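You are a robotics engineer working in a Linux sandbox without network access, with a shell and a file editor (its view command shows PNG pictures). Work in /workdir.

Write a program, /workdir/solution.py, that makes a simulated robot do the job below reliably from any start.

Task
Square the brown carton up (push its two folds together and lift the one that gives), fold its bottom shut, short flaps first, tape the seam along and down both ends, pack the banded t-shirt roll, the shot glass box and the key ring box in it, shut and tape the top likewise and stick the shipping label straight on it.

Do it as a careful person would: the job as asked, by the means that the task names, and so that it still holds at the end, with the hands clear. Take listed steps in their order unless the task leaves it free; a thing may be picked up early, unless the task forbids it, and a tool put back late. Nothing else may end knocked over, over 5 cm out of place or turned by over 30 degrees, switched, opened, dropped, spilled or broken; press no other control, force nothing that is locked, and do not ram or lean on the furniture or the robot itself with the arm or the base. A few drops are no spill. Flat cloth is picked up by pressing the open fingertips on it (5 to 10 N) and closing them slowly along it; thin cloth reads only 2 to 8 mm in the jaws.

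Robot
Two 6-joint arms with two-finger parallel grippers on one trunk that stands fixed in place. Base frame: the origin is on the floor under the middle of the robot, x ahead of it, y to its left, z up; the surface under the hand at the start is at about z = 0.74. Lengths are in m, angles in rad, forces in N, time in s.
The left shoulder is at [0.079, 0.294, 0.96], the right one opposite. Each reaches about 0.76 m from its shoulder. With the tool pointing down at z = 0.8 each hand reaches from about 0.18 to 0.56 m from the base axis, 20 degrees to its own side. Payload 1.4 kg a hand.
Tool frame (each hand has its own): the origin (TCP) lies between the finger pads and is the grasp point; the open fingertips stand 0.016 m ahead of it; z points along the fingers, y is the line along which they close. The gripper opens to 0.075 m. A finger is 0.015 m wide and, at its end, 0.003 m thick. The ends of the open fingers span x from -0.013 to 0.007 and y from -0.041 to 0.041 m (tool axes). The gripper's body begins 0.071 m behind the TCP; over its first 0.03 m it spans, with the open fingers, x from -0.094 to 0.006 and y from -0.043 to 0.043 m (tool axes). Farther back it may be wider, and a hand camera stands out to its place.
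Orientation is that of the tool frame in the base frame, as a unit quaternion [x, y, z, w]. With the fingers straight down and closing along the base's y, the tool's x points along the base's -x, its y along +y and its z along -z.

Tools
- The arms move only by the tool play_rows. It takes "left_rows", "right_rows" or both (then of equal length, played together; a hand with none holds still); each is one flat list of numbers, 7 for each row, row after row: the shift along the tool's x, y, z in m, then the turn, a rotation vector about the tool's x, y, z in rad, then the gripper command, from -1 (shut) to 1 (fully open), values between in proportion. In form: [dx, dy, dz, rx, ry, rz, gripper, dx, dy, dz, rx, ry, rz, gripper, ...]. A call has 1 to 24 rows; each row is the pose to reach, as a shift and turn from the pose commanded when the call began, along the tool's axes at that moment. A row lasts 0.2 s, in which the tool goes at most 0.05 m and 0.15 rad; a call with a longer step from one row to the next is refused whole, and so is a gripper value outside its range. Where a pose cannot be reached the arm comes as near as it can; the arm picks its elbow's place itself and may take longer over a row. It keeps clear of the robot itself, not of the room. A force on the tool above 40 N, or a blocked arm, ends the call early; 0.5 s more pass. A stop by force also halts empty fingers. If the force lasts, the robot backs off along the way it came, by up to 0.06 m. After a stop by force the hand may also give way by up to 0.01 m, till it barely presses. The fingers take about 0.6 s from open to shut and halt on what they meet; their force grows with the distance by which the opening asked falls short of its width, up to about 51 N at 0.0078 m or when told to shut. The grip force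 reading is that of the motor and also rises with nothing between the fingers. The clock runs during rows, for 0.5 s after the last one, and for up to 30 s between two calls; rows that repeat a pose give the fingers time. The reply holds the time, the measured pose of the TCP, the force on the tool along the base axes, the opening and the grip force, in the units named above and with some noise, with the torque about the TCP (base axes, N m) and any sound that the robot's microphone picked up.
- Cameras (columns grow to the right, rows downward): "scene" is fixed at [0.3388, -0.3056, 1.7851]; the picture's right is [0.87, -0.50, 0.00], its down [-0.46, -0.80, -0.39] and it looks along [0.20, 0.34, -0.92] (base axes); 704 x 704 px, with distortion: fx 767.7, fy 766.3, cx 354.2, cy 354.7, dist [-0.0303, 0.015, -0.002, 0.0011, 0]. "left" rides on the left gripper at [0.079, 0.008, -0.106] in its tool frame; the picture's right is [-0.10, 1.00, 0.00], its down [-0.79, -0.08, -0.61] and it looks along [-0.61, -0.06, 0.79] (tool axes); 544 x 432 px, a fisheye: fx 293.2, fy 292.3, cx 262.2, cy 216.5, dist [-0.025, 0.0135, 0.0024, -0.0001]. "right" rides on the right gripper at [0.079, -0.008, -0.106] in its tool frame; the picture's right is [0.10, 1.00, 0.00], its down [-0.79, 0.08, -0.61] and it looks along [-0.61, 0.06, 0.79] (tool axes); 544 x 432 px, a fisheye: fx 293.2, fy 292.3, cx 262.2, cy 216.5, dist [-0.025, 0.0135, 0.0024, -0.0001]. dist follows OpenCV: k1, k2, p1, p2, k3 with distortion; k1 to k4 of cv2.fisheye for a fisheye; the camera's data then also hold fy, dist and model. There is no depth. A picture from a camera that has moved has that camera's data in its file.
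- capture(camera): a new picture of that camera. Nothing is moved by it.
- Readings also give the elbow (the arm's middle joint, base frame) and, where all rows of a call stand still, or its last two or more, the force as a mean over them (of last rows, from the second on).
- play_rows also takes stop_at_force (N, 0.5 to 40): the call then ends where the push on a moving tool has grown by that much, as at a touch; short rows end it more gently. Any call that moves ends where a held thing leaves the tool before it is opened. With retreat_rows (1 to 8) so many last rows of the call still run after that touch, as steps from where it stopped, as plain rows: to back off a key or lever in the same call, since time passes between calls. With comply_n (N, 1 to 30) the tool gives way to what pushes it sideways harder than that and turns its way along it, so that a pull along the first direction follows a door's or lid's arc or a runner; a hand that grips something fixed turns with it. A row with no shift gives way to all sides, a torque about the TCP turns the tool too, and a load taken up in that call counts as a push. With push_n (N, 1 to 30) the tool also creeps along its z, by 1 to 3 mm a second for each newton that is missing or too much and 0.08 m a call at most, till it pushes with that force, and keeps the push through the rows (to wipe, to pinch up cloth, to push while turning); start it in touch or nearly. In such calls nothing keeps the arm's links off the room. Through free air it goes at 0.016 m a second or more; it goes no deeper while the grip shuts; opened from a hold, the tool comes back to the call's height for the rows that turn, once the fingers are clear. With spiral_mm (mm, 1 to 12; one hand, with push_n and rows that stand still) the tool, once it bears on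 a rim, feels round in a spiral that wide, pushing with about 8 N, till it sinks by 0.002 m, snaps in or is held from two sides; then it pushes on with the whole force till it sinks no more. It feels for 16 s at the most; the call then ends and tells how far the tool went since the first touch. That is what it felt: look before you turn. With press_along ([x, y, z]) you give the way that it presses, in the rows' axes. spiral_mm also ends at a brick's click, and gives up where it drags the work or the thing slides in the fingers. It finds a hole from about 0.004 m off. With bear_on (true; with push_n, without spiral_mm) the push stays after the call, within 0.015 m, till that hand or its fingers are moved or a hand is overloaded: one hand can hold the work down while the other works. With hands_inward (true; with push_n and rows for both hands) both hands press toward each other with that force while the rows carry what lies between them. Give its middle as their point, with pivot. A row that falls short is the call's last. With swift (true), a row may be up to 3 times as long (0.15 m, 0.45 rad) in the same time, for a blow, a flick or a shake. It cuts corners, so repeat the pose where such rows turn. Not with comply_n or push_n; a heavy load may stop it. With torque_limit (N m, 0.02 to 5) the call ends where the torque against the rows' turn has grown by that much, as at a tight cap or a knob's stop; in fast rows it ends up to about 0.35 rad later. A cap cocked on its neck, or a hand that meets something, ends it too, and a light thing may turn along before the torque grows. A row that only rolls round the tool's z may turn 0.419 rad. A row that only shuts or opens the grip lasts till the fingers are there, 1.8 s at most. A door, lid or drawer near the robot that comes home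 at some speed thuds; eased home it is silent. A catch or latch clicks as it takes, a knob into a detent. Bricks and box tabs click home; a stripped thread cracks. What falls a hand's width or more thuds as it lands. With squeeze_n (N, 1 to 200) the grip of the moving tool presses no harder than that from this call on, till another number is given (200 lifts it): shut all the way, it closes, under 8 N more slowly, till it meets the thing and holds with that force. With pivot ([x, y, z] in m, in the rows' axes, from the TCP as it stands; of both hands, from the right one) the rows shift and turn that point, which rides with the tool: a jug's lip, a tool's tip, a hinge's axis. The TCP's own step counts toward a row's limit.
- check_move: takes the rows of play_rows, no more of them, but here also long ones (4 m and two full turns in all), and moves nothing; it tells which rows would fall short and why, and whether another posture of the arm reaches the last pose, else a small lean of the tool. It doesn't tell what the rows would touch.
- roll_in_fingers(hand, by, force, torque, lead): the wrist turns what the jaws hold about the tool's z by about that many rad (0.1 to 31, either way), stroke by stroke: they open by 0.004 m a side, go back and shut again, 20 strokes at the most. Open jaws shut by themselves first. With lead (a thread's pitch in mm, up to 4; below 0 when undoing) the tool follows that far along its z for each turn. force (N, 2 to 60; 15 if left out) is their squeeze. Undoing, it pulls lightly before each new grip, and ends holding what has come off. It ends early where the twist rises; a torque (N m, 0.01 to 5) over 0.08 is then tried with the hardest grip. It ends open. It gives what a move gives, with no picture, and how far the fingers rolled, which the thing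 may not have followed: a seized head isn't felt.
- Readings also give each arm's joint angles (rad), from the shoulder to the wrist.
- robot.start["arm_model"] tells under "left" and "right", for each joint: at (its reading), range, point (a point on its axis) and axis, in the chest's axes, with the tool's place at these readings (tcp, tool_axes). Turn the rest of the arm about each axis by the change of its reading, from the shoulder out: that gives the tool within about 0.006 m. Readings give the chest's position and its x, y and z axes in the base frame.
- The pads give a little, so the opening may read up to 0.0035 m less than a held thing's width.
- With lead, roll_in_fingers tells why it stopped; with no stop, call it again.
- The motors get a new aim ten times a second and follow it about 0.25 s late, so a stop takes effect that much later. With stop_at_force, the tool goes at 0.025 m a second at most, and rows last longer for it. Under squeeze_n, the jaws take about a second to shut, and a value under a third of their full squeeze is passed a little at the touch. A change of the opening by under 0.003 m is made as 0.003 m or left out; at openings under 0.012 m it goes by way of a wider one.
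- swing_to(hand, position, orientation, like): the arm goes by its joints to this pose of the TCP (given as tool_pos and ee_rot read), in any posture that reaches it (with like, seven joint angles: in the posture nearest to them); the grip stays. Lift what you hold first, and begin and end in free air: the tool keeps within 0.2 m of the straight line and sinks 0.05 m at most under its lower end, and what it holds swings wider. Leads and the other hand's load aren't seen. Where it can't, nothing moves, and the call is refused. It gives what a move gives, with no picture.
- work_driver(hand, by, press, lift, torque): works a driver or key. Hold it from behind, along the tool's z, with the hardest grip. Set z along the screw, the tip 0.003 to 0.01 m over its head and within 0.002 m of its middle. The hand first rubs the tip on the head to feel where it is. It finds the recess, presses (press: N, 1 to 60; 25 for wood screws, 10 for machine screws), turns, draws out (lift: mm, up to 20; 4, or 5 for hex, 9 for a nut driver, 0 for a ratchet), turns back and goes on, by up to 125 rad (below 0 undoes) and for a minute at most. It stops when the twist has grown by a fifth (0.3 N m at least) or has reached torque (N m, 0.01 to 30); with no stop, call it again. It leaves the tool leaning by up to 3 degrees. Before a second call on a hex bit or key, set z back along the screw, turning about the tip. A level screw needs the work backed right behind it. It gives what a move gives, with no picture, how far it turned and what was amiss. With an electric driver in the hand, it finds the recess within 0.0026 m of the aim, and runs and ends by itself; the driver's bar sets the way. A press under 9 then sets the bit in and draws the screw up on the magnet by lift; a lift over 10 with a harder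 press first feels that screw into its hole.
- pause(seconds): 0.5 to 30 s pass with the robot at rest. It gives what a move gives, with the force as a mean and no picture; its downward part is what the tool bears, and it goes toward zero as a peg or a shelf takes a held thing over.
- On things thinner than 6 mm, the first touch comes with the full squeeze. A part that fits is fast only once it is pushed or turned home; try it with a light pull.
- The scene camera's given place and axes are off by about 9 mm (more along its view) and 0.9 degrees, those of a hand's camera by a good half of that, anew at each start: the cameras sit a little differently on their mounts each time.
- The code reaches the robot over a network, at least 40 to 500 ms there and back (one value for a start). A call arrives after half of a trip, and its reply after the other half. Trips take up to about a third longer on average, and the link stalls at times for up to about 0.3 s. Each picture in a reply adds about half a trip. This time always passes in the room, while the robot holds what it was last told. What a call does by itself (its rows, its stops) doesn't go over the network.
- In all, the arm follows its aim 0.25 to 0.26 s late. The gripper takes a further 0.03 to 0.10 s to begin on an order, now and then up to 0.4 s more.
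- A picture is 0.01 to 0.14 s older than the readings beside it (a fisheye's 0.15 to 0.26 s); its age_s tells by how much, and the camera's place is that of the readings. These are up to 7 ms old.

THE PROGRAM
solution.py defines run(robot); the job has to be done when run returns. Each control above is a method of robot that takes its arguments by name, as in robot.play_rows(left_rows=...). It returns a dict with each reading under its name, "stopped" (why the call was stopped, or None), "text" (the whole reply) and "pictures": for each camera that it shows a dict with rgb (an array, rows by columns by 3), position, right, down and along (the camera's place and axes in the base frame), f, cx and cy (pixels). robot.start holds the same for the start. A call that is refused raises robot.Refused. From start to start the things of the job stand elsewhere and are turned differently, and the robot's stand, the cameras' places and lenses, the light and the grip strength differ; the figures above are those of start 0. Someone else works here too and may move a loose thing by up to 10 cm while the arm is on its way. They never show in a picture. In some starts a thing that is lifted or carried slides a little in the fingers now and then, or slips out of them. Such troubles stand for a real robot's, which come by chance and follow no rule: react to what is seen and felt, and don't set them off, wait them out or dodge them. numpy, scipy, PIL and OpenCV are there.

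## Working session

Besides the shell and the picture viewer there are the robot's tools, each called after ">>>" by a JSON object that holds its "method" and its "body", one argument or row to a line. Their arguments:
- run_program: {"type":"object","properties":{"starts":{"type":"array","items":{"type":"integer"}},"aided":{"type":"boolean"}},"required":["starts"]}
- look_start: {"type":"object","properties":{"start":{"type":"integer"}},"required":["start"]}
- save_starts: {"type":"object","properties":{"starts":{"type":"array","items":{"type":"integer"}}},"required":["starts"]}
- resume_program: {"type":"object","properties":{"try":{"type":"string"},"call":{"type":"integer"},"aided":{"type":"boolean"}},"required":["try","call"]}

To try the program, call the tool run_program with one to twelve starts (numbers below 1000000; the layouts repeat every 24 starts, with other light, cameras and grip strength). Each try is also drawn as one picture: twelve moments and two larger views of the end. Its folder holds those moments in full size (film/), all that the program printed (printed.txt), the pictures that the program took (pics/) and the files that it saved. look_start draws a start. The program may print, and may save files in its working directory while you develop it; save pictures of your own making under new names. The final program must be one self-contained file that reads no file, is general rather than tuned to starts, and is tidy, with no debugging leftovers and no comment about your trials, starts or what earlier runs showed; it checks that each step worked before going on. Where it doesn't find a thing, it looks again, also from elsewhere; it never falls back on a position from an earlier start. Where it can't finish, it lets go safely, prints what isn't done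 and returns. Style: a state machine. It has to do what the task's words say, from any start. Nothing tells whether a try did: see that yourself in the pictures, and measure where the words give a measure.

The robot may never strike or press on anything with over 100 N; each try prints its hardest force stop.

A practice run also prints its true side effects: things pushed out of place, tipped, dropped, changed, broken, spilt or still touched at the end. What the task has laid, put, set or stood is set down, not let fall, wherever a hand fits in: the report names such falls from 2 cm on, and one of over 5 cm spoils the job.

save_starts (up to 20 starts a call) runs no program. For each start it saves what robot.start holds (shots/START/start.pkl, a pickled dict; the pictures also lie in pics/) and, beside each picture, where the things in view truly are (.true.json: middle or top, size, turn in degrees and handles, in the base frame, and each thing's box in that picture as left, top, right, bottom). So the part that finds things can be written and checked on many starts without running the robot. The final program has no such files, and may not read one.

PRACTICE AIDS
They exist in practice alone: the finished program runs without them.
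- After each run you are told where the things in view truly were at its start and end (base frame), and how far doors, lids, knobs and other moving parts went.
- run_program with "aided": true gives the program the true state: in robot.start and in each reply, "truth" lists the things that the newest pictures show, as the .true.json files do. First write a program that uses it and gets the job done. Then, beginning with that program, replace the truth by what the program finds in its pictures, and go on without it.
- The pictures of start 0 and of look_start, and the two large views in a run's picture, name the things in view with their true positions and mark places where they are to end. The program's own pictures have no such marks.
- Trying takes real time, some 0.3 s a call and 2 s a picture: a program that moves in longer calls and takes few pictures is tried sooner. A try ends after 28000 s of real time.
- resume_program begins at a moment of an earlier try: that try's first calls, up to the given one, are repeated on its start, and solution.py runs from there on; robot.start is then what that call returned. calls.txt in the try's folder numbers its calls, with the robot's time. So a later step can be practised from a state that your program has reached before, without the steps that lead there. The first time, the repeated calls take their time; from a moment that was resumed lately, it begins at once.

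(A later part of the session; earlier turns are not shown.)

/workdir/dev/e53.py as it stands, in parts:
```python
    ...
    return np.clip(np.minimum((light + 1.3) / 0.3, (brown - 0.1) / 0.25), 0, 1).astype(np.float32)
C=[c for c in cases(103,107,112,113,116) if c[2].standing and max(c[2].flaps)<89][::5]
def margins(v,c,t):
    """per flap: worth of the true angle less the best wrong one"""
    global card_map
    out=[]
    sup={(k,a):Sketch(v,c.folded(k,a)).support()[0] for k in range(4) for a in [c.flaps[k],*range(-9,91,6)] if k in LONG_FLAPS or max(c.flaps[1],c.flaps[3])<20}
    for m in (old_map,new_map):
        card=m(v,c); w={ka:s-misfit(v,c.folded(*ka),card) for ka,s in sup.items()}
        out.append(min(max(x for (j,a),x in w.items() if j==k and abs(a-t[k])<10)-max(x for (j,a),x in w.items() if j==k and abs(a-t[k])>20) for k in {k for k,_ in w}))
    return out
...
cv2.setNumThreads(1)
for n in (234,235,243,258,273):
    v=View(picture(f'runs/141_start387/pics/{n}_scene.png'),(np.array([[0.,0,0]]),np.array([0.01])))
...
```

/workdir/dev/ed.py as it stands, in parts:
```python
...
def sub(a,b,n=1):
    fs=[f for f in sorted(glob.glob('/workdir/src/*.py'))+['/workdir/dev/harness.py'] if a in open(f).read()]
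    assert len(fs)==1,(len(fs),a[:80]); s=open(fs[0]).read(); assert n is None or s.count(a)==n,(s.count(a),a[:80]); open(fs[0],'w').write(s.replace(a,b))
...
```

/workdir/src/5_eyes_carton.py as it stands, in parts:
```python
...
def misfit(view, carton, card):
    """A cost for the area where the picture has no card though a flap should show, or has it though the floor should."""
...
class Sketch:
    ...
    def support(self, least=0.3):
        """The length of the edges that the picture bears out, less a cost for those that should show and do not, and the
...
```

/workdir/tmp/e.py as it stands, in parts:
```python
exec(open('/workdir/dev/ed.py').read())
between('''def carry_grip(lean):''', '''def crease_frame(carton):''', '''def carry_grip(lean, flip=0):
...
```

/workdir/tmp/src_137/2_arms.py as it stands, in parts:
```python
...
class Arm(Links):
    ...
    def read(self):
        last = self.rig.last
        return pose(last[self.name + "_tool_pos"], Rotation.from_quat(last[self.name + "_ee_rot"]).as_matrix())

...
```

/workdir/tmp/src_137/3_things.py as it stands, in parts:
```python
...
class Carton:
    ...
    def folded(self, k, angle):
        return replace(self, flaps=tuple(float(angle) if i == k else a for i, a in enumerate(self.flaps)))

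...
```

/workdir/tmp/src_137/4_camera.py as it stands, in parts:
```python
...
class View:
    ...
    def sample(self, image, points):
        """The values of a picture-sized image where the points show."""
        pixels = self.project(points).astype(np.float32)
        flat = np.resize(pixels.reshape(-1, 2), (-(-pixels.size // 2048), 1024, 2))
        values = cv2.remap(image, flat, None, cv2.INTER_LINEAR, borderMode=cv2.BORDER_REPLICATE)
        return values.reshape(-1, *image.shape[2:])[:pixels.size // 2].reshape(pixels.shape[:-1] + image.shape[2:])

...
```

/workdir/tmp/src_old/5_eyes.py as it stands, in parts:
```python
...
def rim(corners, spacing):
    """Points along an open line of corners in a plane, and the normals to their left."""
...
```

View /workdir/tmp/b.png

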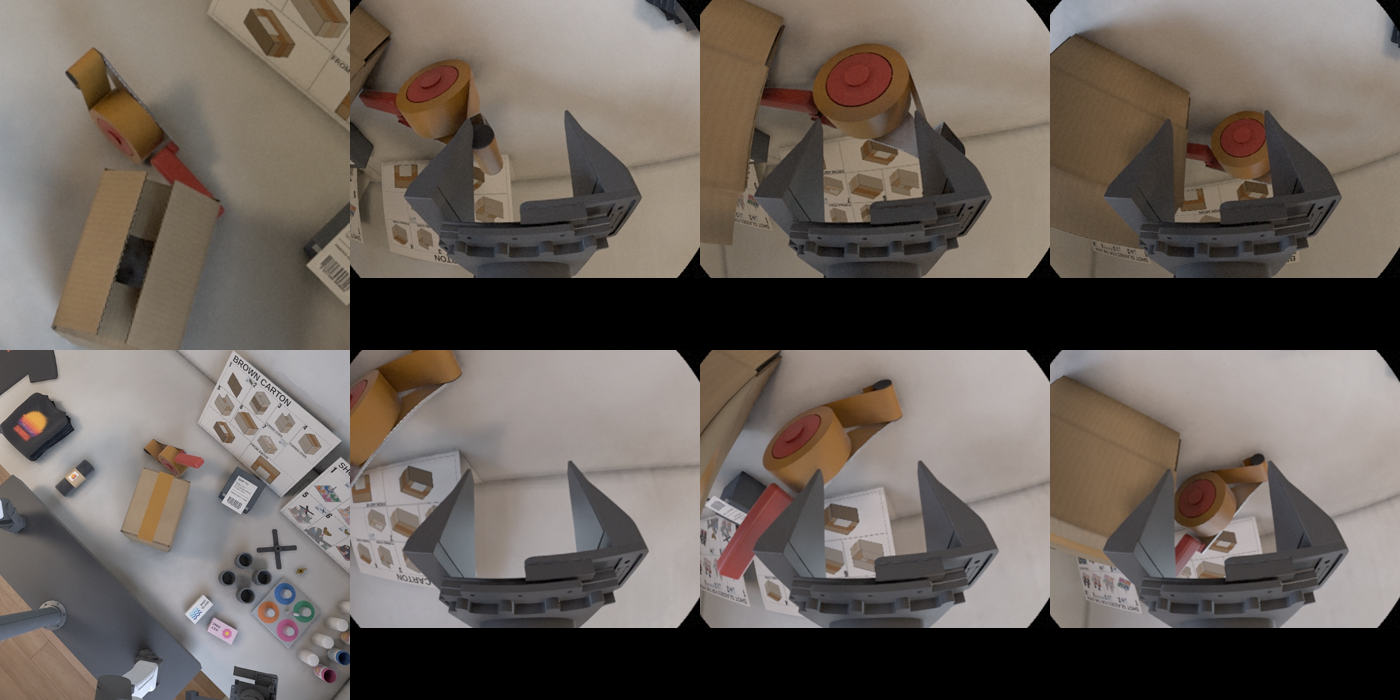

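```bash
cd /workdir && python3 - <<'E'
exec(open('dev/ed.py').read())
sub("(-(-pixels.size // 2048), 1024, 2)","(pixels.size // 2048 + 1, 1024, 2)")
s=open('dev/e53.py').read()
s=s.replace("if c[2].standing and max(c[2].flaps)<89][::5]","if c[2].standing and max(c[2].flaps)<89 and c[0]['camera']=='scene'][::7]")
s=s.replace("range(-9,91,6)","range(-6,91,8)")
s=s.replace('''def margins(v,c,t):''','''import inspect as _i
_src="".join(open(f).read() for f in sorted(glob.glob('/workdir/src/*.py')))
_k=_src[_src.index('class Sketch'):_src.index('def match_carton')].replace('class Sketch','class Sketch2').replace('np.maximum(0.4 * strength, flutes / 0.12)','np.maximum(np.maximum(0.4 * strength, flutes / 0.12), ~self.rim[:, None] * np.abs(beside[0] - beside[1]) / 0.4)')
exec(_k)
def margins(v,c,t):''')
s=s.replace('''    for m in (old_map,new_map):
        card=m(v,c); w={ka:s-misfit(v,c.folded(*ka),card) for ka,s in sup.items()}''','''    sup2={ka:Sketch2(v,c.folded(*ka)).support()[0] for ka in sup}
    mis={m:{ka:misfit(v,c.folded(*ka),card) for ka in sup} for m in (old_map,new_map) for card in [m(v,c)]}
    for m,su in ((old_map,sup),(new_map,sup),(new_map,sup2)):
        w={ka:s-mis[m][ka] for ka,s in su.items()}''')
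s=s.replace("(234,235,243,258,273)","(234,273)")
open('dev/e53.py','w').write(s)
E
(timeout 420 python3 dev/e53.py > tmp/e53.txt 2>&1 &) ; grep -n "def thing_boxes" -A10 src/3_things.py; grep -n "^def polish" -A14 src/*.py; grep -n "^def placed" -A8 src/*.py;  grep -n "^def choose" -A22 src/*.py; grep -n "^def ease" -A10 src/*.py; grep -n "^def box(" -A6 src/*.py; sed -n '/^def still_there/,$p' src/5_eyes.py | head -14; sed -n 74,78p src/3_things.py; sed -n 100,135p dev/harness.py | cut -c1-220; cat x/drop.py
```

```text
84:def thing_boxes(name, T):
85-    """The shape of a loose thing, or of the label with its feeder, at a pose."""
86-    if name == GUN:
87-        return [box(T, [-0.06, -0.012, -0.029], [0.06, 0.012, 0.016]), box(T, [0.06, -0.03, -0.029], [0.185, 0.082, 0.029]),
88-                box(T, [0.18, -0.047, -0.029], [0.248, 0.02, 0.029])]
89-    if name == LABEL:
90-        return [box(T, [-0.033, -0.06, -0.075], [0.085, 0.06, 0]), box(T, [-0.057, -0.038, -0.002], [0, 0.038, 0])]
91-    length, width, height = GOODS[name].size
92-    return [box(T, [-length / 2, -width / 2, 0], [length / 2, width / 2, height])]
93-
94-
src/5_eyes.py:3:def polish(score, start, steps, halvings=4):
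src/5_eyes.py-4-    """Climbs from a start to the nearest peak of a score that takes many rows of parameters at once."""
src/5_eyes.py-5-    best, steps = np.array(start, float), np.array(steps, float)
src/5_eyes.py-6-    stencil = grid(*[(0, -1, 1)] * len(best))
src/5_eyes.py-7-    for _ in range(60):
src/5_eyes.py-8-        tries = best + stencil * steps
src/5_eyes.py-9-        scores = score(tries)
src/5_eyes.py-10-        k = int(np.argmax(scores))
src/5_eyes.py-11-        best = tries[k]
src/5_eyes.py-12-        if k == 0:
src/5_eyes.py-13-            steps, halvings = steps / 2, halvings - 1
src/5_eyes.py-14-            if halvings < 0:
src/5_eyes.py-15-                break
src/5_eyes.py-16-    return best, float(scores[k])
src/5_eyes.py-17-
src/5_eyes.py:19:def placed(points, spots):
src/5_eyes.py-20-    """Points of a thing's own frame for each row (x, y, yaw) of spots."""
src/5_eyes.py-21-    x, y, yaw = (spots[:, i, None] for i in range(3))
src/5_eyes.py-22-    a, b, z = points.T
src/5_eyes.py-23-    return np.stack([x + a * cos(yaw) - b * sin(yaw), y + a * sin(yaw) + b * cos(yaw), z + 0 * x], -1)
src/5_eyes.py-24-
src/5_eyes.py-25-
src/5_eyes.py-26-class Look:
src/5_eyes.py-27-    """How a thing looks from above: points of its top, in its own frame but at their true heights, and their tones.
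src/2_arms.py:141:def choose(arm, poses_for, options, room, tool, cost=lambda *option: 0.0):
src/2_arms.py-142-    """The option whose poses are easiest, less its cost."""
src/2_arms.py-143-    options = list(options)
src/2_arms.py-144-    poses = np.array([poses_for(*option) for option in options])
src/2_arms.py-145-    in_reach, overlap = arm.reach(poses).min(-1), np.maximum(-clearance(arm, poses, room, tool), 0)
src/2_arms.py-146-    score = np.minimum(ease(arm, poses, room, tool), 0.35) + 5 * np.minimum(in_reach - 0.05, 0) - 20 * overlap
src/2_arms.py-147-    best = int(np.argmax(score - [cost(*option) for option in options]))
src/2_arms.py-148-    if in_reach[best] < 0:
src/2_arms.py-149-        raise Trouble(f"the {arm.name} hand cannot reach")
src/2_arms.py-150-    return options[best]
src/2_arms.py-151-
src/2_arms.py-152-
src/2_arms.py-153-def find_way(arm, start, goal, tool, room, margin):
src/2_arms.py-154-    """Rows of joint angles that lead from start to goal round the obstacles, and how far they cut into the margin."""
src/2_arms.py-155-    ends = arm.solve([start, goal])[0]
src/2_arms.py-156-    tight = np.minimum(room.clearances(arm, ends, tool), margin)
src/2_arms.py-157-    end_balls = arm.balls(ends, tool)[0]
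src/2_arms.py-158-    t = np.linspace(0, 1, 12, endpoint=False)[:, None]
src/2_arms.py-159-
src/2_arms.py-160-    def lay(vias):
src/2_arms.py-161-        knots = [np.broadcast_to(ends[0], vias[:, 0].shape), *np.swapaxes(vias, 0, 1), np.broadcast_to(ends[1], vias[:, 0].shape)]
src/2_arms.py-162-        return np.concatenate([a[:, None] + t * (b - a)[:, None] for a, b in zip(knots, knots[1:])] + [knots[-1][:, None]], 1)
src/2_arms.py-163-
src/2_arms.py:136:def ease(arm, poses, room, tool):
src/2_arms.py-137-    """The room that an arm has at the worst of its poses: to its limits (rad), or to the things (0.1 at a touch, 0.15 for each cm)."""
src/2_arms.py-138-    return np.minimum(arm.reach(poses).min(-1), 0.1 + 15 * clearance(arm, poses, room, tool))
src/2_arms.py-139-
src/2_arms.py-140-
src/2_arms.py-141-def choose(arm, poses_for, options, room, tool, cost=lambda *option: 0.0):
src/2_arms.py-142-    """The option whose poses are easiest, less its cost."""
src/2_arms.py-143-    options = list(options)
src/2_arms.py-144-    poses = np.array([poses_for(*option) for option in options])
src/2_arms.py-145-    in_reach, overlap = arm.reach(poses).min(-1), np.maximum(-clearance(arm, poses, room, tool), 0)
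src/2_arms.py-146-    score = np.minimum(ease(arm, poses, room, tool), 0.35) + 5 * np.minimum(in_reach - 0.05, 0) - 20 * overlap
src/1_geometry.py:123:def box(T, low, high):
src/1_geometry.py-124-    """A box that spans low to high in the frame T, as its middle's pose and its half sizes."""
src/1_geometry.py-125-    low, high = np.asarray(low, float), np.asarray(high, float)
src/1_geometry.py-126-    return T @ pose((low + high) / 2), np.abs(high - low) / 2
src/1_geometry.py-127-
src/1_geometry.py-128-
src/1_geometry.py-129-def box_distance(points, shape):
def still_there(view, name, place):
    """Whether the part of a thing that is in sight shows at the given place."""
    spot, likeness = LOOKS[name].fit(view, (*place[:2, 3], yaw_of(place)), 0.4)
    return likeness > 0.62 and near(matched_pose(view, name, spot), place, 0.008, 6)


def find_flat(view):
    """The flat carton. Only its slots tell one fold from the other, so both ways round are tried on the same part of the picture."""
    spot, likeness = FLAT_LOOK.find(view, (0.25, -0.2), (0.68, 0.3))
    if likeness > 0.5:
        spot, likeness = max((FLAT_LOOK.fit(view, spot + [0, 0, turn], 0.85, 0.3) for turn in (0, 180)), key=lambda match: match[1])
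    return lying(*spot, FLAT_SHEAR) if likeness > 0.5 else None


TAPE_GRIP = pose([0.045, 0, -0.004], axes_zx(-UP, X))
GUN_BALLS = np.array([[-0.045, 0, 0, 0.02], [-0.015, 0, 0, 0.02], [0.015, 0, 0, 0.02], [0.05, 0, 0, 0.02], [0.127, 0.027, 0, 0.058],
                      [0.1, -0.01, -0.018, 0.014], [0.19, -0.015, 0, 0.026], [0.234, -0.033, 0.014, 0.0135],
                      [0.234, -0.033, -0.014, 0.0135]])

Eyes.hand = lambda self, arm: _tag(_wrist(self, arm), arm.name)
_still = still_there
def still_there(view, name, place):
    record("still_there", view, name, place)
    spot, likeness = LOOKS[name].fit(view, (*place[:2, 3], yaw_of(place)), 0.4)
    note("  #%d %s still_there" % (view.n, view.name), name, round(likeness, 2), None if spot is None else ((spot - [*place[:2, 3], yaw_of(place)]) * [1000, 1000, 1]).round(1))
    return DRY or _still(view, name, place)
_real = {n: globals().get(n) for n in ("find_flat", "find_carton", "find_held_shut", "find_thing", "gun_grip", "label_error")}
def _both(key, name, view, args, true, show):
    record(name, view, *args)
    found, t0 = None, time.process_time()
    if _real[name] and key not in USE_TRUTH: found = _real[name](view, *args)
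    head = ["  #%d %s %s" % (view.n, view.name, name), *[a for a in args if isinstance(a, str)]]
    if key in USE_TRUTH:
        if not DRY: note(*head, "true:", show(true))
        return true
    note(*head, show(found), *(["| off", versus(found, true)] if true is not None and found is not None and not DRY else []), "(%.1fs)" % (time.process_time() - t0))
    return found
def find_flat(view, *a): return _both("flat", "find_flat", view, a, tidy_carton(true_carton(view.truth)), show_carton)
def find_carton(view, guess, *a): return _both("carton", "find_carton", view, (guess, *a), tidy_carton(true_carton(view.truth, guess)), show_carton)
def find_held_shut(view, guess): return guess if DRY else _both("carton", "find_held_shut", view, (guess,), tidy_carton(true_carton(view.truth, guess)), show_carton)
def find_thing(view, name, was=None, *a): return _both("thing", "find_thing", view, (name, was, *a), true_thing(view.truth, name, was), show_pose)
def gun_grip(view, tool):
    record("gun_grip", view, tool)
    g = TAPE_GRIP if DRY else _real["gun_grip"](view, tool)
    note("  #%d gun_grip: roller off" % view.n, (1000 * (apply(TAPE_GRIP @ inv(g), ROLLER) - ROLLER)).round(1))
    return g
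def label_error(view, frame, *a):
    record("label_error", view, frame, *a)
    return (None if JOB.state == "label" else np.eye(4)) if DRY else _real["label_error"](view, frame, *a)
_seam = seam_taped
def seam_taped(view, carton): return 1.0 if DRY else _seam(view, carton)
def check(tag, S=None):
    if DRY or not CHECKS: return
    view = JOB.eyes.scene(); record("check", view, tag, JOB.carton)
    T = view.truth
_play0 = Rig.play
DROPPED = []
def _play_drop(self, paths, pushes=None, **o):
    left = self.arms[0]
    if not DROPPED and left in paths and left.held and len(paths[left]) > DROP_ROW + 2:
        DROPPED.append(1)
        real = self.robot.play_rows
        def fake(**kw):
            r = np.reshape(kw["left_rows"], (-1, 7))[:DROP_ROW + 3].copy(); r[DROP_ROW - 1:, 6] = 1
            real(left_rows=r.ravel().tolist())
            out = dict(real(left_rows=[0, 0, 0, 0, 0, 0, -1] * 5)); out["stopped"] = "practice drop"
            return out
        self.robot.play_rows = fake
        try:
            return _play0(self, paths, pushes, **o)
        finally:
            del self.robot.play_rows
    return _play0(self, paths, pushes, **o)
Rig.play = _play_drop
```

```bash
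cd /workdir; cat tmp/e53.txt | tail -60; ps aux | grep python | head
```

```text
234 [55. -1. 53.  1.] [-0.045  0.05   0.069]
273 [53. -1. 54.  2.] [-0.107  0.016  0.046]
145
[[-0.062 -0.051 -0.03  -0.006  0.004  0.04   0.099]
 [-0.114 -0.062 -0.042 -0.009 -0.001  0.04   0.089]
 [-0.072 -0.047 -0.028 -0.007  0.004  0.045  0.106]]
103:20:293 turn_over scene [-0.  2.  0.  0.] [ 0.03  -0.114 -0.056]
13:247:289 fold_short scene [17. -1. 53. -3.] [-0.062 -0.062 -0.072]
12:220:364 turn_over scene [0. 0. 0. 1.] [-0.061 -0.061 -0.027]
103:15:409 close scene [0. 2. 0. 1.] [-0.039 -0.039 -0.035]
12:251:334 pack scene [-0.  0.  0.  1.] [-0.029 -0.029 -0.009]
07:220:387 turn_over scene [0. 2. 0. 1.] [-0.015 -0.015 -0.013]
13:108:329 turn_over scene [0. 0. 0. 1.] [ 0.035 -0.011 -0.011]
07:256:409 close scene [1. 8. 1. 1.] [-0.008 -0.01   0.001]
16:247:273 fold_short scene [23. -1. 22.  0.] [-0.007 -0.007  0.004]
12:256:372 fold_short scene [23.  2.  0.  1.] [-0.006 -0.007 -0.007]
12:218:389 fold_short scene [23. -1. 25.  1.] [-0.006 -0.006 -0.006]
13:111:377 close scene [62. -1. 45. -2.] [-0.003 -0.003  0.007]
agent    28799  0.0  0.0   4320  2632 ?        S    14:28   0:00 grep python
```

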